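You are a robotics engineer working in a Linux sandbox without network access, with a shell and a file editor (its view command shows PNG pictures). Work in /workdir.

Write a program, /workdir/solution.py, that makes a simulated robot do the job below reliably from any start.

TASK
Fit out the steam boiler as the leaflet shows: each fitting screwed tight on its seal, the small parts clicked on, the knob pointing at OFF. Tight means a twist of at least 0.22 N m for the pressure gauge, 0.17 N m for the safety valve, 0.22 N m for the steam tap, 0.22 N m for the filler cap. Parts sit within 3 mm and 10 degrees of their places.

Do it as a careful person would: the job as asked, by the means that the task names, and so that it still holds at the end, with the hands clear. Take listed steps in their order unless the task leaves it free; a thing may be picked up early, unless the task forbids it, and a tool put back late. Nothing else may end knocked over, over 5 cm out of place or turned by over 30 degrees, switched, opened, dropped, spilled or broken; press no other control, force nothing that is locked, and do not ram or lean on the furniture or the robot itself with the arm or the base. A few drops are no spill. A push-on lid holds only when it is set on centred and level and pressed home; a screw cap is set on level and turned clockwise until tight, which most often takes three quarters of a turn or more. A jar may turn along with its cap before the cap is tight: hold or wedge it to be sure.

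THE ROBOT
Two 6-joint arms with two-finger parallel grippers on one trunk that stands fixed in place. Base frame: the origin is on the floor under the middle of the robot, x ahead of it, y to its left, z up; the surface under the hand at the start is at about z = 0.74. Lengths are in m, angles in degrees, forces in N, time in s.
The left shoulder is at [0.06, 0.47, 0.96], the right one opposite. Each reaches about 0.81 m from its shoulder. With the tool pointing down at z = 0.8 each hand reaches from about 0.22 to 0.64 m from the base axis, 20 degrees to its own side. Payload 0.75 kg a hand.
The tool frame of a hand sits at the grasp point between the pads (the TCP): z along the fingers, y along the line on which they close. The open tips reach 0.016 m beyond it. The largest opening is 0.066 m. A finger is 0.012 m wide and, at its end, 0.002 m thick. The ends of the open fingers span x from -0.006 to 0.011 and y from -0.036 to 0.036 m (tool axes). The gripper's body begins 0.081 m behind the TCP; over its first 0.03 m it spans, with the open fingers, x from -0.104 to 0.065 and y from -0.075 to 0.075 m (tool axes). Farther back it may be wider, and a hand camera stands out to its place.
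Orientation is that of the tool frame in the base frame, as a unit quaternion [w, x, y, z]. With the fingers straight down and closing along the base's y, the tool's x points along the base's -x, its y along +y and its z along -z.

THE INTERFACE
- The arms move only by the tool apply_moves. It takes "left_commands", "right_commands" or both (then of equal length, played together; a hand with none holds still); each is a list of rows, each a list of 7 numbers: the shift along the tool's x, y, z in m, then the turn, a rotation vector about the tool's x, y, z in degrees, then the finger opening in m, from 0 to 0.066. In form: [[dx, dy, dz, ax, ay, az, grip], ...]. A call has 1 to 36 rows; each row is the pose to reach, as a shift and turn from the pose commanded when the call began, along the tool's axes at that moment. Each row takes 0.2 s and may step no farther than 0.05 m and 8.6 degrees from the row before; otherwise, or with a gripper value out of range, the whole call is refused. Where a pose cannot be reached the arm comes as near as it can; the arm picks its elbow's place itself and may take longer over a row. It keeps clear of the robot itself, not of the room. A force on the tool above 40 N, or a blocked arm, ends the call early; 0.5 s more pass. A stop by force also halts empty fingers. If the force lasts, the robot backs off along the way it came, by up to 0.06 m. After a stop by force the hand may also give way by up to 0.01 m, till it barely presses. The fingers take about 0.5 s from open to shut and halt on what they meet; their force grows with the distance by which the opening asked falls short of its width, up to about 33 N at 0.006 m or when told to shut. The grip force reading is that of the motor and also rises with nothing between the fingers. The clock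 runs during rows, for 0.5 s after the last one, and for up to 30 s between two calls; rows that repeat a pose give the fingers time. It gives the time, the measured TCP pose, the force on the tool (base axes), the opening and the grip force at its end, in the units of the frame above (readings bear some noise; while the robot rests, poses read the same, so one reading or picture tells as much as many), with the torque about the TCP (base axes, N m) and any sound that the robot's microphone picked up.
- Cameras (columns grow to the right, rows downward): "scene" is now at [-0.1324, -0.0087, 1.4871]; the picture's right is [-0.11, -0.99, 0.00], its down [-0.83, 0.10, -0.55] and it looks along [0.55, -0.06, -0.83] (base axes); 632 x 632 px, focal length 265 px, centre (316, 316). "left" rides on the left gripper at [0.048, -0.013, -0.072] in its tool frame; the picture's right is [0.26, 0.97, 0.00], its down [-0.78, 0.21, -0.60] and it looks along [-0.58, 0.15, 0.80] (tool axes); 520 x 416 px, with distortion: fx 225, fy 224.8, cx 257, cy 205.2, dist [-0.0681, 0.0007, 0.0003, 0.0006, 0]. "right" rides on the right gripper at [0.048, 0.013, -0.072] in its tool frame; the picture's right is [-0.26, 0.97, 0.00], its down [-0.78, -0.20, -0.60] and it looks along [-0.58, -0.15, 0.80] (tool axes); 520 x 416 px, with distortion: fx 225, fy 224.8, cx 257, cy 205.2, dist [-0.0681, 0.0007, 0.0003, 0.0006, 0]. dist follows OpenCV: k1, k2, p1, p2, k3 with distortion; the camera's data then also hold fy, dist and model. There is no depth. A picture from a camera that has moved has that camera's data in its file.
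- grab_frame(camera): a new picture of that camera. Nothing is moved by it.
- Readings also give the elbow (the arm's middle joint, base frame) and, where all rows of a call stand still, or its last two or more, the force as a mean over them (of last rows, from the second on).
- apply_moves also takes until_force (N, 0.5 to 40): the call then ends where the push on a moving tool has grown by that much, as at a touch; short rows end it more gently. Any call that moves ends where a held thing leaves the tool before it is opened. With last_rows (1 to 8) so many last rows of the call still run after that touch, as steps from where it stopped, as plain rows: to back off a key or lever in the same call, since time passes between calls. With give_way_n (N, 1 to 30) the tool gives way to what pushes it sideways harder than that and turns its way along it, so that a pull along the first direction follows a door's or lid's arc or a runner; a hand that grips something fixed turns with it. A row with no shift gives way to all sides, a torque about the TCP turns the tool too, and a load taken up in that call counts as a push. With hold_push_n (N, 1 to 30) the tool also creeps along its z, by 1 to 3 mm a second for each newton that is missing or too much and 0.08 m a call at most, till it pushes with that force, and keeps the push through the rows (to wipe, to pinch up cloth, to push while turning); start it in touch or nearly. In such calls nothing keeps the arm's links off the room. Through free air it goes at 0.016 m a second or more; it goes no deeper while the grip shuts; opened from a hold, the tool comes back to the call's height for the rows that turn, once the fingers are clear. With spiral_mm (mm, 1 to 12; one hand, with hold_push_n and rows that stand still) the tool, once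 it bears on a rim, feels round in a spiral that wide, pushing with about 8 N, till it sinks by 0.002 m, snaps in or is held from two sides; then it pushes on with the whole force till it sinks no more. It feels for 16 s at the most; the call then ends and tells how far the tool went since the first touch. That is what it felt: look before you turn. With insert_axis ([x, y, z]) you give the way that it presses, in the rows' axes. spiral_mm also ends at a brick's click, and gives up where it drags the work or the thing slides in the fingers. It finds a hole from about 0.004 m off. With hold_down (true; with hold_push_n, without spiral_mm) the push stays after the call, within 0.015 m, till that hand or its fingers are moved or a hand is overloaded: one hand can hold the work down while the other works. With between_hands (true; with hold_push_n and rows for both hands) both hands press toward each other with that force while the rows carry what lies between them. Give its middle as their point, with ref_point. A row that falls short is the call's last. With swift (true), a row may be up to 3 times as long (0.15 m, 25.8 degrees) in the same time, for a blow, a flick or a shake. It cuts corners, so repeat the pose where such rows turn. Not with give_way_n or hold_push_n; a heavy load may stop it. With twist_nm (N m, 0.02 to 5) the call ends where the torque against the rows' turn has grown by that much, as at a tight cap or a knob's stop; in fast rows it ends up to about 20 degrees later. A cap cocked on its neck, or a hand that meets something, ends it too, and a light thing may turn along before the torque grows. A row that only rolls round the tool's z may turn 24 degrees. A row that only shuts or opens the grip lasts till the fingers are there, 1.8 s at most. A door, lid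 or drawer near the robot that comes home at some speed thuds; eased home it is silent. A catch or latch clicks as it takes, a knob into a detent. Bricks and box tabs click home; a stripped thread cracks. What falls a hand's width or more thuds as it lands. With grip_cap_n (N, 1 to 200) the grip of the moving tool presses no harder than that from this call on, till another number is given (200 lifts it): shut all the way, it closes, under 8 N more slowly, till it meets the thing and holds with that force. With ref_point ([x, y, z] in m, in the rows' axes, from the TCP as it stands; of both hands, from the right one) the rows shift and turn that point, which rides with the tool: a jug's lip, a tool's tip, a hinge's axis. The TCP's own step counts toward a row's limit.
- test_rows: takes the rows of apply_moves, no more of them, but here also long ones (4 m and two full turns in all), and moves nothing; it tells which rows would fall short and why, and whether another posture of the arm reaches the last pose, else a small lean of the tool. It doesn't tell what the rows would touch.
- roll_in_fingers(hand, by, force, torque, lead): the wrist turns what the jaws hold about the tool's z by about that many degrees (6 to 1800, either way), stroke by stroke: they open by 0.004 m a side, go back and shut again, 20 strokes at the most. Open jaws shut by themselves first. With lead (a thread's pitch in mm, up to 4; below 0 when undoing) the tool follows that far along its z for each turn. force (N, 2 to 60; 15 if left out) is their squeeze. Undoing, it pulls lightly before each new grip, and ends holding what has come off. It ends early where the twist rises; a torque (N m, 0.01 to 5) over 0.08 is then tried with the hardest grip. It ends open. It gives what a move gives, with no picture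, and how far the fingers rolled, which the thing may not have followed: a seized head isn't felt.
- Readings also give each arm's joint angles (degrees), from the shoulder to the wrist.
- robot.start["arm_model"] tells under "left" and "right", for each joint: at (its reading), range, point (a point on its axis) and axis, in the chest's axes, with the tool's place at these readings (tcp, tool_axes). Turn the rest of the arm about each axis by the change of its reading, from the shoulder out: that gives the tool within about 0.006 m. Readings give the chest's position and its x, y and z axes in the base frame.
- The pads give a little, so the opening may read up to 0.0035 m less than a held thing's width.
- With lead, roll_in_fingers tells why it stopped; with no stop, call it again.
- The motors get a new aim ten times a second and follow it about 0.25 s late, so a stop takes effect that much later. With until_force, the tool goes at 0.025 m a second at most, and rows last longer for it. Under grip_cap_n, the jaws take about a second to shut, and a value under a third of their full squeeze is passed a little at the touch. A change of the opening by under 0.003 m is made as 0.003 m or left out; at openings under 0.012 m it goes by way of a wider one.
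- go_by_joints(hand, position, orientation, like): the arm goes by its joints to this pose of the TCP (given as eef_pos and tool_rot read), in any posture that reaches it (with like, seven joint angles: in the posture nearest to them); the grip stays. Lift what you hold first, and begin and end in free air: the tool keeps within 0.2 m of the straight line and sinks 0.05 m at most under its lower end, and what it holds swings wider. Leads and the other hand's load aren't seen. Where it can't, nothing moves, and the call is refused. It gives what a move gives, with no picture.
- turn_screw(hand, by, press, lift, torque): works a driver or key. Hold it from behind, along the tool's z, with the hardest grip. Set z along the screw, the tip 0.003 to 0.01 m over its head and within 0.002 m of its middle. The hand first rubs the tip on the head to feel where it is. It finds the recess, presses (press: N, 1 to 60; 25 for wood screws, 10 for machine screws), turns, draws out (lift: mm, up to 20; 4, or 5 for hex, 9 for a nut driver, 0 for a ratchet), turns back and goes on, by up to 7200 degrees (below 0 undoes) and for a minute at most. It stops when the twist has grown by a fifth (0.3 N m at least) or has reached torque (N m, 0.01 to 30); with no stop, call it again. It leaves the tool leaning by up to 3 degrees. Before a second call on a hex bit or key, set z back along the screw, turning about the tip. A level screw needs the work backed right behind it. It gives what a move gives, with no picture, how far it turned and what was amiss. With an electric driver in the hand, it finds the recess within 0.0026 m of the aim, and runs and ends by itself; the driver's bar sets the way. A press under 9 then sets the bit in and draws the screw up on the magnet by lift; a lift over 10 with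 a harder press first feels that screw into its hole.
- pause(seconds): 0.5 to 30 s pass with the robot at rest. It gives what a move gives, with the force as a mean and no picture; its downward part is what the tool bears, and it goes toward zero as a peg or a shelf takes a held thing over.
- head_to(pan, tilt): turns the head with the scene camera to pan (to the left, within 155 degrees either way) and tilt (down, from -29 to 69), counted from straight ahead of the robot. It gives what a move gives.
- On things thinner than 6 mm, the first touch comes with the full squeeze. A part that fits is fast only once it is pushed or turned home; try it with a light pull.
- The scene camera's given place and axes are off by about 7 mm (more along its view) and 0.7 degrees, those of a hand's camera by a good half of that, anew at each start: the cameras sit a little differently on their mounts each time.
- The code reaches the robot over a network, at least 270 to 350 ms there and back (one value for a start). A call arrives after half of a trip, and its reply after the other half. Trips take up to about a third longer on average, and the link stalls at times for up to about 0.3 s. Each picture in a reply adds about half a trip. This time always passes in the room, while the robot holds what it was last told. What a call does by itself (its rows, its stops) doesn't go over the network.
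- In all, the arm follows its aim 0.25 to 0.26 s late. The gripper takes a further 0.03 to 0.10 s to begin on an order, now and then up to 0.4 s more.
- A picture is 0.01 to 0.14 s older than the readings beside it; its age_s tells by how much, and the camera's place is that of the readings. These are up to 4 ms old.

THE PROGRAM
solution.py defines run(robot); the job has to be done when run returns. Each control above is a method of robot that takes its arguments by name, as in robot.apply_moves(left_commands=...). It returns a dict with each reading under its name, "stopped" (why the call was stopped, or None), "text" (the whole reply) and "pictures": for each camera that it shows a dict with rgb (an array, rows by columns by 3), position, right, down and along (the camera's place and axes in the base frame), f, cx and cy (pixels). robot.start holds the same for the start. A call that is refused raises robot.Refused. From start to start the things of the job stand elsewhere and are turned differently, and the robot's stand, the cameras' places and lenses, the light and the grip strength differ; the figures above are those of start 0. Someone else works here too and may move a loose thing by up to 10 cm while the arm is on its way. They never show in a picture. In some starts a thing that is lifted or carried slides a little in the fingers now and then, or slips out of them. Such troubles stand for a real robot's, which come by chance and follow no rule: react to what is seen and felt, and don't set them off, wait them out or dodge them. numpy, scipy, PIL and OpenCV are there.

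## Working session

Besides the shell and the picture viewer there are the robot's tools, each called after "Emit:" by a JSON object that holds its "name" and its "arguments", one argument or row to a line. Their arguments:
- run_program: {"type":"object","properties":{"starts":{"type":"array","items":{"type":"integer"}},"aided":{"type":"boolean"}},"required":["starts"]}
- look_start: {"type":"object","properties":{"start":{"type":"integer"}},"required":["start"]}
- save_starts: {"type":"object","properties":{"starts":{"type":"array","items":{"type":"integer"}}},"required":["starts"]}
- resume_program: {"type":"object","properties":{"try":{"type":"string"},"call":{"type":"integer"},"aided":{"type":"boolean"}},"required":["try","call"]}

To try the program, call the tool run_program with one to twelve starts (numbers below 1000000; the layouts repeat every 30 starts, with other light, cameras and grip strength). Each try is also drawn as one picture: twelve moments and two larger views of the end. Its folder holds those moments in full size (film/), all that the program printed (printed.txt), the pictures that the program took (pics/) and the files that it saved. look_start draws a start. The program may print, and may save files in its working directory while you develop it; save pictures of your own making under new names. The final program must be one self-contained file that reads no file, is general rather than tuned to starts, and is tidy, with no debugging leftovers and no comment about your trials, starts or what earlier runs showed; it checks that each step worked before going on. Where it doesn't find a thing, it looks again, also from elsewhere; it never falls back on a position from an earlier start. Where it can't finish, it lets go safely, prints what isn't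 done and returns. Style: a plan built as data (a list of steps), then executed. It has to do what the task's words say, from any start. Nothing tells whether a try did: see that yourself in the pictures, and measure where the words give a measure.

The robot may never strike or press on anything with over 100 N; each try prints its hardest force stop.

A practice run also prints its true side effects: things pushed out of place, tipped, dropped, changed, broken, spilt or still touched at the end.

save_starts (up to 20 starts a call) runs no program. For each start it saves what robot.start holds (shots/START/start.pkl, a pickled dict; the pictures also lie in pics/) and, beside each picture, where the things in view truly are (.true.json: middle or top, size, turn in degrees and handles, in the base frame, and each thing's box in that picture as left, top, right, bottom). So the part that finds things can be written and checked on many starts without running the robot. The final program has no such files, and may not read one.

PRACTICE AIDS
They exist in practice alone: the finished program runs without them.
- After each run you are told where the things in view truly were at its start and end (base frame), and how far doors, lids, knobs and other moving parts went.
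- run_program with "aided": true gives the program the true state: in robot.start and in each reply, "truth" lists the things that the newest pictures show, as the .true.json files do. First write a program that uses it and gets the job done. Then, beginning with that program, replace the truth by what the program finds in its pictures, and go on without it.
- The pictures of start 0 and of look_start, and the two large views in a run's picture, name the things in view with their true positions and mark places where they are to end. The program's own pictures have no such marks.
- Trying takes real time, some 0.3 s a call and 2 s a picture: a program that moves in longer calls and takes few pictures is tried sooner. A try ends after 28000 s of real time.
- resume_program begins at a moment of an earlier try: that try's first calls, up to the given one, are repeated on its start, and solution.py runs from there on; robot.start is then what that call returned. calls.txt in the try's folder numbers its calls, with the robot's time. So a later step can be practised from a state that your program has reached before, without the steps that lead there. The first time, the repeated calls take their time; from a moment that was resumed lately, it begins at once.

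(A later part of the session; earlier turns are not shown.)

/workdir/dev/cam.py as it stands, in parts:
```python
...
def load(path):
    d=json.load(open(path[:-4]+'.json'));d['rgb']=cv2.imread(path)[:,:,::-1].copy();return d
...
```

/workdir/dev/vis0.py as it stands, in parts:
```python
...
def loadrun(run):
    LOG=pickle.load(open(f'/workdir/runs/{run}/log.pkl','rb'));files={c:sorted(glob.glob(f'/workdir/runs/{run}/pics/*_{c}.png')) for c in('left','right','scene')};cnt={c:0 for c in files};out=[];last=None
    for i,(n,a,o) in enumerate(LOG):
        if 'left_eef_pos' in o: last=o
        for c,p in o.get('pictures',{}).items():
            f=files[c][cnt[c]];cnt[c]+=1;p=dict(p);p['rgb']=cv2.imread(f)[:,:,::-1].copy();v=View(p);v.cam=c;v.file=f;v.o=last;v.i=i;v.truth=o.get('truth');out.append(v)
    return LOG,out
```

```bash
cd /workdir && cat src/a_geometry.py dev/vis0.py
```

```text
import numpy as np
import cv2
from scipy.spatial.transform import Rotation

# ---------------------------------------------------------------------------- rigid geometry
# Poses are 4x4 matrices, lengths are in metres and angles in degrees.

MM = 0.001
UP = np.array([0.0, 0.0, 1.0])
norm = np.linalg.norm


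def unit(v):
    return np.asarray(v, float) / np.maximum(norm(v, axis=-1, keepdims=True), 1e-12)


def turn(vector):
    return cv2.Rodrigues(np.radians(np.asarray(vector, float)))[0]


def turn_of(R):
    return Rotation.from_matrix(R).as_rotvec(degrees=True)


def pose(p=(0, 0, 0), R=None):
    T = np.eye(4)
    T[:3, 3] = p
    if R is not None:
        T[:3, :3] = R
    return T


def rot(x=0.0, y=0.0, z=0.0):
    return pose(R=turn([x, y, z]))


def shift(x=0.0, y=0.0, z=0.0):
    return pose([x, y, z])


def inverse(T):
    return pose(-T[:3, :3].T @ T[:3, 3], T[:3, :3].T)


def apply(T, points):
    return np.asarray(points) @ T[:3, :3].T + T[:3, 3]


def nudge(T, x, centre=None):
    """T shifted by x[:3] and turned by x[3:] about a centre, all in the outer frame."""
    centre = T[:3, 3] if centre is None else centre
    R = turn(x[3:6])
    return pose(centre + R @ (T[:3, 3] - centre) + x[:3], R @ T[:3, :3])


def gap(A, B):
    """The nudge that takes pose B to pose A."""
    return np.r_[A[:3, 3] - B[:3, 3], turn_of(A[:3, :3] @ B[:3, :3].T)]


def wrap(angle, period=360.0):
    return (angle + period / 2) % period - period / 2


def heading(v):
    return np.degrees(np.arctan2(v[1], v[0]))


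def angle_between(a, b):
    return np.degrees(np.arccos(np.clip(unit(a) @ unit(b), -1, 1)))


class Solid:
    """A convex body lofted through rings of corner points, of one material."""

    def __init__(self, rings, material):
        a = np.asarray(rings, float)
        b = np.roll(a, -1, 1)
        k, n = a.shape[:2]
        self.material, self.corners = material, a.reshape(-1, 3)
        self.centre = self.corners.mean(0)
        self.radius = norm(self.corners - self.centre, axis=1).max()
        caps = [np.cross(a[i], b[i]).sum(0) for i in (0, -1)]
        normals = unit(np.vstack([np.cross(b[1:] - a[:-1], a[1:] - b[:-1]).reshape(-1, 3), caps]))
        on_face = np.vstack([((a[1:] + b[:-1]) / 2).reshape(-1, 3), a[0, 0], a[-1, 0]])
        self.normals = normals * np.sign(((on_face - self.centre) * normals).sum(1))[:, None]
        self.offsets = (self.normals * on_face).sum(1)
        sides = np.arange((k - 1) * n).reshape(k - 1, n)
        bands = np.vstack([np.full(n, sides.size), sides, np.full(n, sides.size + 1)])
        self.start = np.vstack([a.reshape(-1, 3), a[:-1].reshape(-1, 3)])
        self.end = np.vstack([b.reshape(-1, 3), a[1:].reshape(-1, 3)])
        self.faces = np.c_[np.r_[bands[:-1].ravel(), sides.ravel()],
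                           np.r_[bands[1:].ravel(), np.roll(sides, 1, 1).ravel()]]

    def hit(self, eye, rays):
        """Distance along each unit ray to this solid, infinite where the ray misses it."""
        distance = np.full(len(rays), np.inf)
        to_centre = self.centre - eye
        near = np.flatnonzero(to_centre @ to_centre - np.maximum(rays @ to_centre, 0) ** 2 < self.radius ** 2) \
            if norm(to_centre) > self.radius else np.arange(len(rays))
        if len(near):
            slope = rays[near] @ self.normals.T + 1e-12
            t = (self.offsets - self.normals @ eye) / slope
            enter = np.where(slope < 0, t, -np.inf).max(1)
            leave = np.where(slope > 0, t, np.inf).min(1)
            distance[near] = np.where((enter < leave) & (enter > 0), enter, np.inf)
        return distance

    def outline(self, eye):
        """Indices of the edges that bound this solid as seen from the eye."""
        front = self.normals @ eye > self.offsets
        return np.flatnonzero(front[self.faces[:, 0]] != front[self.faces[:, 1]])


def lathe(material, profile, at=(0, 0), sides=28, phase=0.0, frame=None):
    """A turned solid from (radius, height) pairs in mm; with few sides, a prism."""
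    angles = np.radians(phase + np.arange(sides) * 360 / sides)
    grow = 1.004 if sides > 16 else 1.0
    rings = np.array([np.c_[at[0] + r * grow * np.cos(angles), at[1] + r * grow * np.sin(angles),
                            np.full(sides, z)] for r, z in profile]) * MM
    return Solid(rings if frame is None else apply(frame, rings), material)


def drum(material, radius, low, high, **placing):
    return lathe(material, [(radius, low), (radius, high)], **placing)


def block(material, x, y, z):
    """A box from its spans in mm."""
    return Solid(np.array([[(x[0], y[0], h), (x[1], y[0], h), (x[1], y[1], h), (x[0], y[1], h)]
                           for h in z]) * MM, material)
import sys,json,pickle,glob
sys.path.insert(0,'/workdir/src');sys.path.insert(0,'/workdir/dev')
from a_geometry import *
np.set_printoptions(precision=3,suppress=True,linewidth=200)
def ramp(v,a,b): return np.clip((v-a)/(b-a),0,1)
class View:
    def __init__(s,c):
        s.rgb=c['rgb'].astype(np.float32)/255;s.h,s.w=s.rgb.shape[:2]
        s.f=np.array([c['f'],c.get('fy',c['f'])]);s.c=np.array([c['cx'],c['cy']]);s.D=np.array(c.get('dist',np.zeros(5)),float)
        R=np.array([c['right'],c['down'],c['along']],float).T;u,_,v=np.linalg.svd(R);s.read=pose(c['position'],u@v);s.T=s.read.copy()
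        s._m={};s.wb=np.ones(3,np.float32)
        r,g,b=s.rgb.transpose(2,0,1);s.F=np.dstack([(r+g+b)/3,(r-g)*1.0,((r+g)/2-b)*1.0])
    def project(s,X):
        z=np.maximum(X[...,2],1e-3);x=X[...,0]/z;y=X[...,1]/z;r2=np.minimum(x*x+y*y,3.6);k1,k2,p1,p2,_=s.D
        k=1+r2*(k1+k2*r2)
        return np.stack([x*k+2*p1*x*y+p2*(r2+2*x*x),y*k+p1*(r2+2*y*y)+2*p2*x*y],-1)*s.f+s.c
    def rays(s,uv):
        n=(np.asarray(uv,float)-s.c)/s.f;x=n.copy()
        for _ in range(12): x+=n-(s.project(np.concatenate([x,np.ones(x.shape[:-1]+(1,))],-1))-s.c)/s.f
        return unit(np.concatenate([x,np.ones(x.shape[:-1]+(1,))],-1))
    def mat(s,m):
        if m not in s._m:
            r,g,b=(cv2.GaussianBlur(s.rgb,(0,0),0.7)*s.wb).transpose(2,0,1);mx=np.maximum(np.maximum(r,g),b);mn=np.minimum(np.minimum(r,g),b);e=mx+0.06
            s._m[m]={'red':lambda:ramp((r-g-np.maximum(g-b,0))/e,0.18,0.4),'green':lambda:ramp((g-np.maximum(r,b))/e,0.05,0.22),
              'blue':lambda:ramp((b-r)/e,0.2,0.4),'brass':lambda:ramp((g-b-0.5*np.abs(r-g))/e,0.17,0.33),
              'grey':lambda:ramp((mx-mn)/e,0.3,0.15)*ramp(mx,0.2,0.3),'black':lambda:ramp(mx,0.35,0.2),'white':lambda:ramp(mn,0.7,0.9),
              'wood':lambda:ramp((r-b)/e,0.15,0.3)*ramp(r,0.65,0.85)}.get(m,lambda:0*r)().astype(np.float32)
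        return s._m[m]
def look(img,uv,inter=cv2.INTER_LINEAR):
    uv=uv.astype(np.float32);sh=uv.shape[:-1];u=uv.reshape(-1,sh[-1],2) if len(sh)>1 else uv[None]
    o=cv2.remap(img,u,None,inter,borderMode=cv2.BORDER_REPLICATE);return o.reshape(sh+img.shape[2:])
def cast(bodies,rays):
    """bodies: list of (solids, T cam<-body). returns depth, flat solid idx"""
    best=np.full(len(rays),np.inf);idx=np.full(len(rays),-1);k=0
    for solids,T in bodies:
        eye=inverse(T)[:3,3];d=rays@T[:3,:3]
        for so in solids:
            t=so.hit(eye,d);m=t<best;best[m]=t[m];idx[m]=k;k+=1
    return best,idx
def contour(v,bodies,active,step=3.0,creases=False):
    flat=[so for s,_ in bodies for so in s];mats=np.array([so.material for so in flat]+['none'])
    rec=[];k=-1
    for bi,(solids,T) in enumerate(bodies):
        eye=inverse(T)[:3,3]
        for si,so in enumerate(solids):
            k+=1
            if bi not in active: continue
            e=so.outline(eye);cr=np.zeros(len(e),bool)
            if creases:
                fr=so.normals@eye>so.offsets;n0,n1=so.normals[so.faces[:,0]],so.normals[so.faces[:,1]]
                e2=np.flatnonzero(fr[so.faces[:,0]]&fr[so.faces[:,1]]&((n0*n1).sum(1)<0.3));e=np.r_[e,e2];cr=np.r_[cr,np.ones(len(e2),bool)]
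            if not len(e): continue
            A,B=apply(T,so.start[e]),apply(T,so.end[e])
            L=norm(np.cross(unit(A),unit(B)),axis=1)*v.f[0]/step;cum=np.cumsum(L);t=np.arange(0.5,cum[-1],1.0)
            j=np.searchsorted(cum,t);fr_=1-(cum[j]-t)/L[j]
            P=so.start[e[j]]+fr_[:,None]*(so.end[e[j]]-so.start[e[j]]);X=apply(T,P)
            n=so.normals[so.faces[e[j]]].sum(1)@T[:3,:3].T
            rec.append((np.full(len(j),bi),np.full(len(j),si),np.full(len(j),k),e[j],fr_,P,X,unit(B-A)[j],n,cr[j]))
    if not rec: return None
    C=dict(zip('body solid flat edge frac P X tan out crease'.split(),[np.concatenate(c) for c in zip(*rec)]))
    X=C['X'];uv=v.project(X);keep=(X[:,2]>0.01)&(uv>4).all(1)&(uv<[v.w-5,v.h-5]).all(1)&((X[:,:2]**2).sum(1)<3.4*X[:,2]**2)
    C={k:a[keep] for k,a in C.items()};X=C['X'];uv=uv[keep]
    side=unit(np.cross(X,C['tan']));side*=np.sign((side*C['out']).sum(1)+1e-12)[:,None]
    t=unit(v.project(X+1e-4*C['tan'])-uv);n=np.c_[t[:,1],-t[:,0]];n*=np.sign(((v.project(X+1e-4*side)-uv)*n).sum(1))[:,None]
    d=norm(X,axis=1);r=X/d[:,None]
    dep,idx=cast(bodies,unit(np.vstack([r-side*0.3/v.f[0],r+side*1.5/v.f[0],r+side*0.3/v.f[0],r-side*1.5/v.f[0]])));dep=dep.reshape(4,-1);idx=idx.reshape(4,-1)
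    C.update(uv=uv,n=n,inner=mats[C['flat']],outer=mats[idx[1]])
    keep=(idx[0]==C['flat'])&(mats[idx[3]]==C['inner'])&(dep[2]>d-0.0015)&(dep[1]>d-0.006)&(idx[1]==idx[2])&((C['inner']!=C['outer'])|C['crease'])
    return {k:a[keep] for k,a in C.items()}
def edges(v,uv,n,reach):
    off=np.arange(-reach-1,reach+1.01,0.5);t=np.c_[n[:,1],-n[:,0]]
    pr=sum(look(v.F,uv[:,None]+off[None,:,None]*n[:,None]+k*t[:,None],cv2.INTER_CUBIC) for k in(-0.8,0,0.8))/3
    g=norm(pr[:,2:]-pr[:,:-2],axis=2);off=off[1:-1]
    pk=(g[:,1:-1]>=g[:,:-2])&(g[:,1:-1]>g[:,2:])
    sc=np.where(pk,g[:,1:-1]/(g[:,1:-1]+0.1)*np.exp(-0.5*(off[1:-1]/(0.8*reach))**2),0);j=sc.argmax(1)+1;i=np.arange(len(j))
    a,b,c=g[i,j-1],g[i,j],g[i,j+1]
    d=off[j]+0.5*np.clip(0.5*(a-c)/(a-2*b+c-1e-9),-1,1)
    w=np.where(sc.max(1)>0,b**2/(b**2+0.04**2),0)
    return d,w
def coarse(v,C,proj,sig,rng,rounds=((8,1500),(5,800),(3,800),(2,500),(1.5,500))):
    n=len(sig);x=np.zeros(n);cov=np.eye(n);uv0=proj(x)
    J=np.stack([(proj(np.eye(n)[i]*sig*0.1)-uv0)*10 for i in range(n)],-1)
    for d,N in rounds:
        Z=rng.multivariate_normal(x,cov,N);Z[0]=x;base=proj(x*sig)
        U=base+np.einsum('pij,nj->npi',J,Z-x);S=np.zeros(N)
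        for key,sg in(('inner',1),('outer',-1)):
            for m in set(C[key]):
                k=C[key]==m
                if m=='none': continue
                M=cv2.GaussianBlur(v.mat(m),(0,0),d*0.6);wt=0.3 if m in('grey',) else 1
                S+=sg*wt*(look(M,U[:,k]-d*C['n'][k])-look(M,U[:,k]+d*C['n'][k])).sum(1)
        S=S/len(uv0)*60-0.5*(Z**2).sum(1)*0.3
        top=np.argsort(-S)[:max(12,N//40)];x=Z[top[:6]].mean(0);cov=np.cov(Z[top].T)*1.3+1e-4*np.eye(n)
    return x*sig,S.max()
def draw(v,C,scale=2,uv=None,w=None):
    im=cv2.resize((v.rgb[:,:,::-1]*255).astype(np.uint8),None,fx=scale,fy=scale,interpolation=cv2.INTER_CUBIC)
    uv=C['uv'] if uv is None else uv
    for i,p in enumerate(uv):
        col=(255,0,255) if w is None else ((255,255,0) if w[i]>0.4 else (255,0,255))
        cv2.circle(im,tuple(np.round(((p+0.5)*scale-0.5)*8).astype(int)),8,col,-1,cv2.LINE_AA,3)
    return im
def fingers(h,g):
    out=[]
    for sg in(-1,1):
        w=g/2*1000
        out.append(Solid(np.array([[(x0,sg*(w-3),z),(x1,sg*(w-3),z),(x1,sg*(w+t),z),(x0,sg*(w+t),z)] for z,x0,x1,t in((-60,-28,33,32),(22,-8,12,10))])*MM,'finger'))
    return out
def loadrun(run):
    LOG=pickle.load(open(f'/workdir/runs/{run}/log.pkl','rb'));files={c:sorted(glob.glob(f'/workdir/runs/{run}/pics/*_{c}.png')) for c in('left','right','scene')};cnt={c:0 for c in files};out=[];last=None
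    for i,(n,a,o) in enumerate(LOG):
        if 'left_eef_pos' in o: last=o
        for c,p in o.get('pictures',{}).items():
            f=files[c][cnt[c]];cnt[c]+=1;p=dict(p);p['rgb']=cv2.imread(f)[:,:,::-1].copy();v=View(p);v.cam=c;v.file=f;v.o=last;v.i=i;v.truth=o.get('truth');out.append(v)
    return LOG,out
```

```bash
cd /workdir && cat dev/boil.py dev/ba.py dev/boil2.py dev/kin.py dev/e3.py dev/mont.py dev/top.py
```

```text
from vis0 import *
P0=dict(hx=91,hy=146,gx=56,gy=102,sx=56,sy=0,tx=56,ty=-102,wx=-32,wy=102,rx=-12,ry=30,nx=-58,ny=30,kx=-35,ky=-37,ox=-35,oy=-108,
 gR=14,sR=15.5,tR=17,hexh=5,gr=4.8,sr=6.5,tr=8,gh=22,sh=22,th=22,gb=2.5,sb=4,tb=5,wR=27,wf=5,wr=19,wh=32,wb=13.5,rR=12,nR=14,rr=5,nr=6.5,lh=10,kr=3,kh=14,orr=9.5,oh=18,ob=4.5,ch=1.0)
def boiler(p):
    S=[block('grey',(-p['hx'],p['hx']),(-p['hy'],p['hy']),(-98,0))];c=p['ch']
    for k in 'gst':
        at=(p[k+'x'],p[k+'y']);r=p[k+'r'];h=p[k+'h']
        S+=[drum('brass',p[k+'R'],0,p['hexh'],at=at,sides=6),lathe('brass',[(r,p['hexh']),(r,h-c),(r-c,h)],at=at),drum('bore',p[k+'b'],h,h+0.05,at=at)]
    at=(p['wx'],p['wy']);S+=[drum('brass',p['wR'],0,p['wf'],at=at,sides=40),lathe('brass',[(p['wr'],p['wf']),(p['wr'],p['wh']-c),(p['wr']-c,p['wh'])],at=at,sides=40),drum('black',p['wb'],p['wh'],p['wh']+.05,at=at)]
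    for k,m in(('r','red'),('n','green')):
        at=(p[k+'x'],p[k+'y']);r=p[k+'r'];S+=[drum(m,p[k+'R'],0,0.3,at=at),lathe('white',[(r,0),(r,p['lh']-c),(r-c,p['lh'])],at=at)]
    S+=[lathe('steel',[(p['kr'],0),(p['kr'],p['kh']-c),(p['kr']-c,p['kh'])],at=(p['kx'],p['ky']))]
    at=(p['ox'],p['oy']);S+=[drum('steel',p['orr'],0,p['oh'],at=at),drum('bore',p['ob'],p['oh'],p['oh']+.05,at=at)]
    return S
CAMP={'left':np.array([0.048,-0.013,-0.072]),'right':np.array([0.048,0.013,-0.072])}
from base import CAMR
def mount(h):
    u,_,v=np.linalg.svd(CAMR[h]);return pose(CAMP[h],u@v)
def bodies(v,S,B): return [(S,inverse(v.T)@B),(fingers(v.cam,v.o[v.cam+'_gripper_width']),inverse(mount(v.cam)))]
def fitcam(v,S,B,reaches,sig):
    T0=v.T.copy();x=np.zeros(6)
    for reach in reaches:
        C=contour(v,bodies(v,S,B),[0]);d,w=edges(v,C['uv'],C['n'],reach);tgt=C['uv']+d[:,None]*C['n']
        w=w*np.where(C['solid']==0,0.3,1)
        f=lambda x:((v.project(apply(inverse(nudge(T0,x))@B,C['P']))-tgt)*C['n']).sum(1)
        for it in range(4):
            r=f(x);J=np.stack([(f(x+np.eye(6)[i]*sig*1e-3)-r)*1e3 for i in range(6)],1);W=w/(1+(r/(0.25*reach))**2)**2/1.0**2
            x=x-sig*np.linalg.solve(J.T@(W[:,None]*J)+np.eye(6),J.T@(W*r)+x/sig)
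        v.T=nudge(T0,x)
    r=f(x);return C,r,w
if __name__=='__main__':
    LOG,V=loadrun('008_start0');V=[v for v in V if v.i>0];S=boiler(P0);B=shift(0.444,0,0.838);rng=np.random.default_rng(0);ims=[]
    for v in V:
        v.wb=np.array([0.93,1,1.02] if v.cam=='left' else [1.03,1,0.96],np.float32)
        sig=np.array([.005,.005,.005,3,3,3])
        for rep in range(2):
            C=contour(v,bodies(v,S,B),[0],4);T0=v.T
            x,sc=coarse(v,C,lambda x:v.project(apply(inverse(nudge(T0,x))@B,C['P'])),sig*(1 if rep==0 else 0.5),rng);v.T=nudge(T0,x)
        C,r,w=fitcam(v,S,B,(5,4,3,3),sig)
        print(v.file[-13:],gap(v.T,v.read)*[1000,1000,1000,1,1,1],round(sc,1),len(r),np.round(np.mean((np.abs(r)<1)*w),2))
        ims.append(cv2.resize(draw(v,C,1),None,fx=.75,fy=.75,interpolation=cv2.INTER_AREA))
    pickle.dump([v.T for v in V],open('/workdir/dev/T8.pkl','wb'))
    cv2.imwrite('/workdir/dev/m.png',np.vstack([np.hstack(ims[i:i+4]) for i in (0,4,22,26)]))
from vis0 import *
def pts(S,C,sel):
    P=np.zeros((sel.sum(),3));so=C['solid'][sel];e=C['edge'][sel];f=C['frac'][sel]
    for i in np.unique(so):
        m=so==i;P[m]=S[i].start[e[m]]+f[m,None]*(S[i].end[e[m]]-S[i].start[e[m]])
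    return P
def bundle(V,scene,p,psig,reaches,camsig,extra=None,creases=False,wfun=None,step=3.0,verbose=True):
    """scene(p)->list of (solids,Tworld). per-view camera nudges free w/ prior about v.prior"""
    keys=list(psig);p0=dict(p)
    for reach in reaches:
        W=scene(p);dW=[scene({**p,k:p[k]+1e-3*psig[k]}) for k in keys];data=[]
        for v in V:
            bs=[(s,inverse(v.T)@T) for s,T in W]+(extra(v) if extra else [])
            C=contour(v,bs,getattr(v,'active',range(len(W))),step,creases)
            if C is None or len(C['P'])<8: continue
            d,w=edges(v,C['uv'],C['n'],reach)
            if wfun: w=w*wfun(C)
            def world(W):
                X=np.zeros((len(d),3))
                for b in np.unique(C['body']): m=C['body']==b;X[m]=apply(W[b][1],pts(W[b][0],C,m))
                return X
            X=world(W);f=lambda X,T:((v.project(apply(inverse(T),X))-C['uv'])*C['n']).sum(1);f0=f(X,v.T)
            Jp=np.stack([(f(world(w_),v.T)-f0)*1e3 for w_ in dW],1);Jc=np.stack([(f(X,nudge(v.T,np.eye(6)[i]*camsig*1e-3))-f0)*1e3 for i in range(6)],1)
            data.append((v,C,f0-d,w,Jp,Jc))
        n=len(keys);x=np.zeros(n);xc=[np.zeros(6) for _ in data];z0=np.array([(p[k]-p0[k])/psig[k] for k in keys])
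        for it in range(6):
            H=np.eye(n);g=z0.copy();tmp=[]
            for (v,C,r,w,Jp,Jc),c in zip(data,xc):
                rr=r+Jp@x+Jc@c;Wt=w/(1+(rr/(0.25*reach))**2)**2/0.8**2
                A=np.linalg.inv(Jc.T@(Wt[:,None]*Jc)+np.eye(6));Bm=Jp.T@(Wt[:,None]*Jc);gc=Jc.T@(Wt*r)+gap(v.T,getattr(v,'prior',v.read))/camsig
                H+=Jp.T@(Wt[:,None]*Jp)-Bm@A@Bm.T;g+=Jp.T@(Wt*r)-Bm@A@gc;tmp.append((A,Bm,gc))
            x=-np.linalg.solve(H,g);xc=[-A@(gc+Bm.T@x) for A,Bm,gc in tmp]
        for k,a in zip(keys,x): p[k]+=a*psig[k]
        R=[];WW=[]
        for (v,C,r,w,Jp,Jc),c in zip(data,xc): v.T=nudge(v.T,c*camsig);v.C=C;v.r=r+Jp@x+Jc@c;v.wt=w;R.append(v.r);WW.append(w)
        R=np.concatenate(R);WW=np.concatenate(WW)
        if verbose: print('reach',reach,'n',len(R),'med',np.median(np.abs(R[WW>0.3])).round(3),'inl',np.mean(np.abs(R[WW>0.3])<0.7).round(2),flush=True)
    sd=np.sqrt(np.diag(np.linalg.inv(H)))
    print(', '.join('%s=%.2f'%(k,p[k])+('(%.1f)'%(s*psig[k]) if s*psig[k]>0.25 else '') for k,s in zip(keys,sd)))
    return p
from boil import *;from ba import *
import boil
def boiler2(p):
    S=boiler(p);b=p['bev'];ring=lambda i,z:[(-p['hx']+i+p['cx'],-p['hy']+i+p['cy'],z),(p['hx']-i+p['cx'],-p['hy']+i+p['cy'],z),(p['hx']-i+p['cx'],p['hy']-i+p['cy'],z),(-p['hx']+i+p['cx'],p['hy']-i+p['cy'],z)]
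    S[0]=Solid(np.array([ring(0,-88),ring(0,-b),ring(b,0)])*MM,'grey');return S
if __name__=='__main__':
    LOG,V=loadrun('008_start0');V=[v for v in V if v.i>0]
    for v,T in zip(V,pickle.load(open('T8.pkl','rb'))): v.T=T;v.prior=T
    p={**P0,'bev':2,'cx':0,'cy':0,'hx':95,'hy':148};psig={k:3.0 for k in p if k not in('sx','sy')};psig['ch']=0.5;psig['bev']=1
    B=shift(0.444,0,0.838)
    p=bundle(V,lambda p:[(boiler2(p),B)],p,psig,(7,6,5,4,4,3,3,2.5,2,2),np.array([.005,.005,.005,2,2,2]),extra=lambda v:bodies(v,[],B)[1:])
    pickle.dump(([v.T for v in V],p),open('T8b.pkl','wb'))
    ims=[draw(v,v.C,2,w=(np.abs(v.r)<0.6)*v.wt)[:500,:] for v in (V[5],V[27])]
    cv2.imwrite('m.png',np.vstack(ims))
from boil2 import *
from base import fk,ik,q6,Rz,Ry,SG,SH
from scipy.optimize import least_squares
def chain(h,q):
    s=SG[h];R=Rz(s*q[0]);ax=[np.array([0,0,s*1.])];o=[SH[h]]
    ax.append(R[:,1]);o.append(SH[h]);R=R@Ry(q[1]);e=SH[h]+R@[0.06,0,0.3]
    ax.append(R[:,1]);o.append(e);R=R@Ry(q[2]);w=e+R@[0,0,0.3]
    ax.append(s*R[:,2]);o.append(w);R=R@Rz(s*q[3]);ax.append(R[:,1]);o.append(w);R=R@Ry(q[4]);ax.append(s*R[:,2]);o.append(w);R=R@Rz(s*q[5])
    return np.array(ax),np.array(o),e,w,R
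def grav(h,q):
    ax,o,e,w,R=chain(h,q);t=np.zeros(6)
    for m,c,n in((0.80,SH[h]+0.75*(e-SH[h]),2),(0.80,e+0.35*(w-e),3),(0.32,e+0.92*(w-e),4),(0.41,w+R[:,2]*0.05,5),(0.45,w+R@[-0.02,0,0.10],6)):
        for j in range(n): t[j]+=ax[j]@np.cross(c-o[j],[0,0,-9.81*m])
    return t
if __name__=='__main__':
    LOG,V=loadrun('008_start0');V=[v for v in V if v.i>0];Ts,p=pickle.load(open('T8b.pkl','rb'))
    for v,T in zip(V,Ts):
        v.T=T;v.tool=v.read@inverse(mount(v.cam));v.q=ik(v.cam,v.tool[:3,3],v.tool[:3,:3]);v.g=grav(v.cam,v.q)
    B=np.array([0.444,0,0.838])
    def res(x,mode):
        r=[]
        for v in V:
            y=x[5:].reshape(2,-1)[int(v.cam=='right')]
            q=v.q+y[:6]
            if mode>=1: q=q+y[12:18]*v.g
            if mode>=2: q=q+y[18:24]*np.tanh(v.g/0.05)
            p_,R=fk(v.cam,q);T=pose(p_,R)@nudge(mount(v.cam),y[6:12]*[1e-3,1e-3,1e-3,1,1,1])
            Tt=v.T.copy();Tt[:3,3]=B+(Tt[:3,3]-B)*(1+x[3]/100)+x[:3]/1000
            r.append(gap(Tt,T)*[1000,1000,1000,4,4,4])
        y=x[5:].reshape(2,-1);pri=np.r_[[3]*6,[4]*3,[.5]*3,[1]*6,[1]*6]
        return np.r_[np.ravel(r),(y/pri).ravel()]
    for mode in range(3):
        s=least_squares(res,np.zeros(5+48),args=(mode,),loss='soft_l1');r=s.fun[:6*len(V)].reshape(-1,6)/[1,1,1,4,4,4]
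        print(mode,'rms',np.sqrt((r**2).mean(0)),'B',s.x[:4]);print(s.x[5:].reshape(2,4,6))
    for v,a in zip(V,r): print(v.cam[0],np.round(v.q),np.round(v.g,2),np.round(a,1))
def main(robot):
    A.show=quiet
    L=A(robot,'left');R=A(robot,'right')
    R.go([0.3,-0.4,1.05],DOWN)
    L.go([0.3,0.4,1.05],DOWN)
    for a,p,t,roll in ((R,[0.35,-0.35,0.85],0,0),(R,[0.55,-0.1,0.97],35,0),(L,[0.45,0.12,0.97],10,0),(L,[0.56,0.0,0.98],45,90)):
        Rt=outward(a.h,p,t,roll);a.to(p,Rt);q0=ik(a.h,p,Rt)
        for d in list(np.arange(0.25,1.6,0.25))+list(np.arange(1.25,-1.6,-0.25))+list(np.arange(-1.25,0.1,0.25)):
            q=q0+d*np.array([1,1,1,1,1,1.]);pp,RR=fk(a.h,q)
            a.go(pp,RR,hold=3);note('step',h=a.h,q=q,d=d,q0=q0)
        for k in range(4): robot.pause(seconds=2);note('rest',h=a.h,q=q,d=d,q0=q0)
        sg=1 if a.h=='left' else -1
        a.to([0.3,sg*0.4,1.05],DOWN)
    rng=np.random.default_rng(1)
    for a in (L,R):
        sg=1 if a.h=='left' else -1
        n=0
        while n<22:
            p=np.array([rng.uniform(0.33,0.55),rng.uniform(-0.12,0.18)*sg,rng.uniform(0.93,1.02)])
            Rt=outward(a.h,p,rng.uniform(0,40),rng.uniform(-165,165));q=ik(a.h,p,Rt)
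            if not ok(q) or q[2]<28 or q[4]<25: continue
            pc=p+Rt@CAMP[a.h];v=Rt@CAMR[a.h][:,2];t=np.array([0.445,0,0.84])-pc
            if v@t/np.linalg.norm(t)<0.85: continue
            a.to([p[0],p[1],1.03],Rt) if ok(ik(a.h,[p[0],p[1],1.03],Rt)) else None
            a.to(p,Rt);o=robot.pause(seconds=0.6);a.snap();note('pic',h=a.h,q=q);n+=1
            a.go(p+[0,0,0.02]) 
        a.to([0.3,sg*0.4,1.05],DOWN)
import sys,cv2,numpy as np
# usage: mont.py out scale cols rot files...
out=sys.argv[1];sc=float(sys.argv[2]);cols=int(sys.argv[3]);rot=int(sys.argv[4]);ims=[]
for f in sys.argv[5:]:
    crop=None
    if '@' in f: f,c=f.split('@');crop=[int(x) for x in c.split(',')]
    im=cv2.imread(f)
    if crop: im=im[crop[1]:crop[3],crop[0]:crop[2]]
    if rot: im=im[::-1,::-1]
    im=cv2.resize(im,None,fx=sc,fy=sc,interpolation=cv2.INTER_CUBIC if sc>=1 else cv2.INTER_AREA)
    cv2.putText(im,f.split('/')[-1][:-4],(2,12),0,0.45,(0,255,255),1)
    ims.append(im)
H=max(i.shape[0] for i in ims);W=max(i.shape[1] for i in ims)
rows=-(-len(ims)//cols)
M=np.zeros((rows*H,cols*W,3),np.uint8)
for k,i in enumerate(ims): M[k//cols*H:k//cols*H+i.shape[0],k%cols*W:k%cols*W+i.shape[1]]=i
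cv2.imwrite(out,M)
import sys;sys.path.insert(0,'/workdir/dev')
from cam import *
def warp(c,z,x0,x1,y0,y1,res):
    xs=np.arange(x1,x0,-res);ys=np.arange(y1,y0,-res)
    X,Y=np.meshgrid(xs,ys,indexing='ij');P=np.c_[X.ravel(),Y.ravel(),np.full(X.size,z)]
    uv=proj(c,P).astype(np.float32).reshape(X.shape+(2,))
    return cv2.remap(c['rgb'],uv[...,0],uv[...,1],cv2.INTER_CUBIC)
if __name__=='__main__':
    T=[]
    for s in range(30):
        c=load(f'/workdir/shots/{s}/pics/000_scene.png')
        w=np.ascontiguousarray(warp(c,0.838,0.3,0.7,-0.3,0.3,0.002)[:200,:300,::-1])
        for x in (0.4,0.5,0.6): cv2.line(w,(0,int((0.7-x)/.002)),(8,int((0.7-x)/.002)),(0,255,255));cv2.line(w,(146,int((0.7-x)/.002)),(154,int((0.7-x)/.002)),(0,255,255))
        cv2.putText(w,str(s),(2,12),0,0.5,(0,255,255),1);T.append(w)
    cv2.imwrite('/workdir/dev/m.png',np.vstack([np.hstack(T[i:i+5]) for i in range(0,30,5)]))
```

View /workdir/start0/pics/000_scene.png

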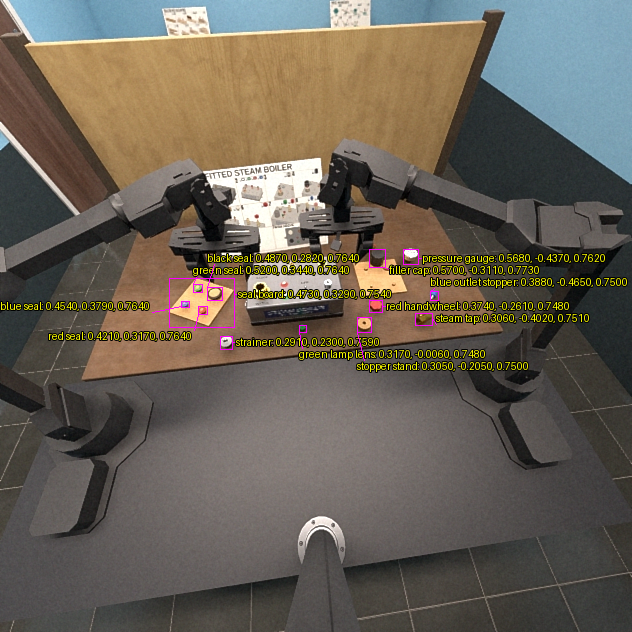

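```bash
cd /workdir && ls runs/*/pics | head -120; cat tab.py; python3 - <<'E'
import json
d=json.load(open('/workdir/shots/0/pics/000_scene.true.json'))
print(json.dumps(d)[:3000])
E
```

```text
runs/002_start1/pics:
000_left.json
000_left.png
000_right.json
000_right.png
000_scene.json
000_scene.png

runs/004_start0/pics:
000_left.json
000_left.png
000_right.json
000_right.png
000_scene.json
000_scene.png
004_scene.json
004_scene.png
006_scene.json
006_scene.png
008_left.json
008_left.png
011_left.json
011_left.png
013_left.json
013_left.png
015_left.json
015_left.png
018_left.json
018_left.png

runs/005_start0/pics:
000_left.json
000_left.png
000_right.json
000_right.png
000_scene.json
000_scene.png
008_left.json
008_left.png
010_left.json
010_left.png
012_left.json
012_left.png
015_left.json
015_left.png
017_left.json
017_left.png
027_right.json
027_right.png
029_right.json
029_right.png
032_right.json
032_right.png

runs/006_start0/pics:
000_left.json
000_left.png
000_right.json
000_right.png
000_scene.json
000_scene.png
007_left.json
007_left.png
009_left.json
009_left.png
011_left.json
011_left.png
014_left.json
014_left.png
016_left.json
016_left.png
023_right.json
023_right.png
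025_right.json
025_right.png
027_right.json
027_right.png

runs/007_start0/pics:
000_left.json
000_left.png
000_right.json
000_right.png
000_scene.json
000_scene.png
010_left.json
010_left.png
011_scene.json
011_scene.png
014_left.json
014_left.png
015_scene.json
015_scene.png
018_left.json
018_left.png
019_scene.json
019_scene.png
025_left.json
025_left.png
026_scene.json
026_scene.png
030_left.json
030_left.png
031_scene.json
031_scene.png
034_left.json
034_left.png
035_scene.json
035_scene.png
039_left.json
039_left.png
040_right.json
040_right.png
042_left.json
042_left.png
043_right.json
043_right.png
046_left.json
046_left.png
047_right.json
import json,glob,collections
T=collections.defaultdict(dict)
for s in range(32):
    for c in ['scene','left','right']:
        try: d=json.load(open(f'shots/{s}/pics/000_{c}.true.json'))
        except Exception as e: continue
        for t in d['things']:
            T[t['name']][s]=t
for n in T:
    print('==',n)
    for s,t in T[n].items():
        ex={k:v for k,v in t.items() if k not in('name','centre','size','yaw','tilt','foot_top_z','box')}
        print(s,t['centre'],t['size'],t['yaw'],t['tilt'],t['foot_top_z'],ex if ex else '')
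{"time_s": 0.0, "things": [{"name": "blue seal", "centre": [0.454, 0.379, 0.764], "size": [0.024, 0.024, 0.004], "yaw": -118.0, "tilt": 0, "foot_top_z": [0.762, 0.766], "box": [181, 301, 189, 307]}, {"name": "red seal", "centre": [0.421, 0.317, 0.764], "size": [0.027, 0.027, 0.004], "yaw": -118.0, "tilt": 0, "foot_top_z": [0.762, 0.766], "box": [198, 306, 207, 314]}, {"name": "green seal", "centre": [0.52, 0.344, 0.764], "size": [0.03, 0.03, 0.004], "yaw": -118.0, "tilt": 0, "foot_top_z": [0.762, 0.766], "box": [193, 284, 202, 292]}, {"name": "black seal", "centre": [0.487, 0.282, 0.764], "size": [0.052, 0.052, 0.004], "yaw": -118.0, "tilt": 0, "foot_top_z": [0.762, 0.766], "box": [207, 287, 222, 300]}, {"name": "strainer", "centre": [0.291, 0.23, 0.759], "size": [0.036, 0.036, 0.038], "yaw": 105.0, "tilt": 0, "foot_top_z": [0.74, 0.778], "box": [220, 336, 232, 349]}, {"name": "pressure gauge", "centre": [0.568, -0.437, 0.762], "size": [0.05, 0.05, 0.045], "yaw": 49.0, "tilt": 0, "foot_top_z": [0.74, 0.785], "box": [403, 249, 418, 264]}, {"name": "safety valve", "centre": [0.642, -0.297, 0.753], "size": [0.025, 0.028, 0.066], "yaw": 118.0, "tilt": 89, "foot_top_z": [0.74, 0.765]}, {"name": "steam tap", "centre": [0.306, -0.402, 0.751], "size": [0.04, 0.032, 0.057], "yaw": 27.0, "tilt": 95, "foot_top_z": [0.726, 0.777], "box": [415, 313, 432, 325]}, {"name": "filler cap", "centre": [0.57, -0.311, 0.773], "size": [0.05, 0.05, 0.046], "yaw": 96.0, "tilt": 0, "foot_top_z": [0.75, 0.796], "box": [369, 249, 385, 267]}, {"name": "red handwheel", "centre": [0.374, -0.261, 0.748], "size": [0.039, 0.039, 0.016], "yaw": -95.0, "tilt": 0, "foot_top_z": [0.74, 0.756], "box": [369, 300, 382, 312]}, {"name": "green lamp lens", "centre": [0.317, -0.006, 0.748], "size": [0.02, 0.02, 0.017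], "yaw": -40.0, "tilt": 0, "foot_top_z": [0.74, 0.757], "box": [299, 325, 306, 332]}, {"name": "heat knob", "centre": [0.69, -0.181, 0.75], "size": [0.033, 0.033, 0.02], "yaw": -176.0, "tilt": 0, "foot_top_z": [0.74, 0.76]}, {"name": "blue outlet stopper", "centre": [0.388, -0.465, 0.75], "size": [0.02, 0.02, 0.036], "yaw": -123.0, "tilt": 91, "foot_top_z": [0.738, 0.762], "box": [430, 291, 438, 300]}, {"name": "stopper stand", "centre": [0.305, -0.205, 0.75], "size": [0.044, 0.044, 0.02], "yaw": -90.0, "tilt": 0, "foot_top_z": [0.74, 0.76], "box": [357, 317, 371, 332]}, {"name": "seal board", "centre": [0.473, 0.329, 0.754], "size": [0.16, 0.16, 0.028], "yaw": -118.0, "tilt": 0, "foot_top_z": [0.74, 0.768], "box": [169, 278, 234, 327]}]}
```

```bash
cd /workdir && python3 dev/mont.py dev/m.png 0.6 5 0 runs/004_start0/pics/0{08,11,13,15,18}_left.png runs/005_start0/pics/0{08,10,12,15,17}_left.png runs/005_start0/pics/0{27,29,32}_right.png runs/006_start0/pics/0{07,09,11,14,16}_left.png runs/006_start0/pics/0{23,25,27}_right.png
```

```text
(no output)
```

View /workdir/dev/m.png

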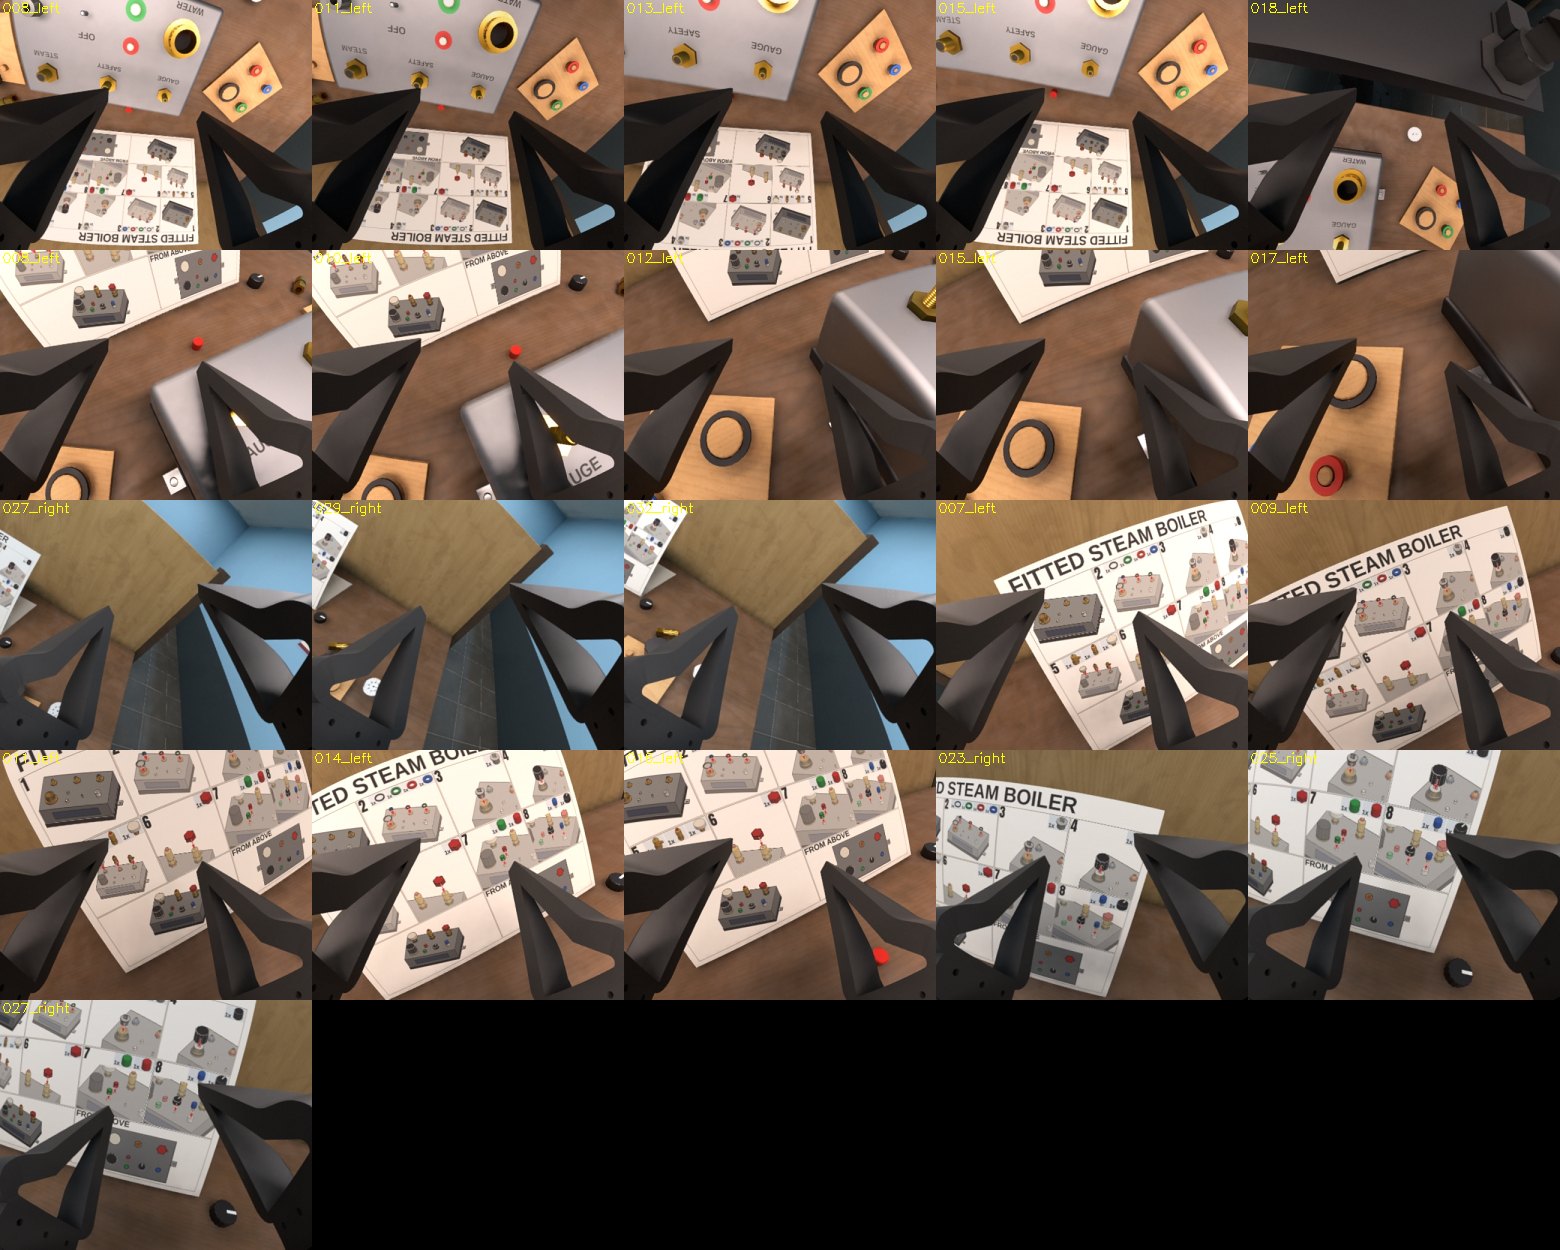

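```bash
cd /workdir && cat dev/e2.py; ls runs/007_start0/pics/*.png | tail -22 | xargs -n1 basename | tr '\n' ' '; python3 - <<'E'
import sys;sys.path.insert(0,'dev')
from vis0 import *
LOG,V=loadrun('007_start0')
for v in V:
    if v.cam!='scene': print(v.file[-13:],v.o[v.cam+'_gripper_width'])
E
```

```text
def run(robot):
    L=A(robot,'left');R=A(robot,'right')
    R.go([0.3,-0.4,1.05],DOWN)
    L.go([0.3,0.4,1.05],DOWN)
    # left hand looks at right hand
    pr=np.array([0.36,-0.10,1.0])
    R.to(pr,DOWN)
    p,Rt=toolforcam('left',np.array([0.33,0.20,1.12]),pr+[0,0,0.06],[0,0,-1])
    print(p,ik('left',p,Rt))
    L.to(p,Rt)
    robot.head_to(pan=-10,tilt=42)
    for a in (0,-45,-90,-135,-180,45,90):
        if not R.to(pr,Rz(a)@DOWN): continue
        robot.pause(seconds=1)
        L.snap();robot.grab_frame(camera='scene')
    R.to(pr,DOWN)
    for g in (0.066,0.05,0.04,0.03,0.02,0.01,0.0):
        R.go(g=g,hold=4);L.snap();R.snap()
018_left.png 019_scene.png 025_left.png 026_scene.png 030_left.png 031_scene.png 034_left.png 035_scene.png 039_left.png 040_right.png 042_left.png 043_right.png 046_left.png 047_right.png 049_left.png 050_right.png 053_left.png 054_right.png 056_left.png 057_right.png 060_left.png 061_right.png Traceback (most recent call last):
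  File "<stdin>", line 3, in <module>
  File "/workdir/dev/vis0.py", line 109, in loadrun
    LOG=pickle.load(open(f'/workdir/runs/{run}/log.pkl','rb'));files={c:sorted(glob.glob(f'/workdir/runs/{run}/pics/*_{c}.png')) for c in('left','right','scene')};cnt={c:0 for c in files};out=[];last=None
                    ~~~~^^^^^^^^^^^^^^^^^^^^^^^^^^^^^^^^^^^^^
FileNotFoundError: [Errno 2] No such file or directory: '/workdir/runs/007_start0/log.pkl'
```

```bash
cd /workdir && python3 dev/mont.py dev/m.png 1.0 3 0 runs/007_start0/pics/0{40,47,50,54,57,61}_right.png runs/007_start0/pics/0{10,14,18}_left.png
```

```text
(no output)
```

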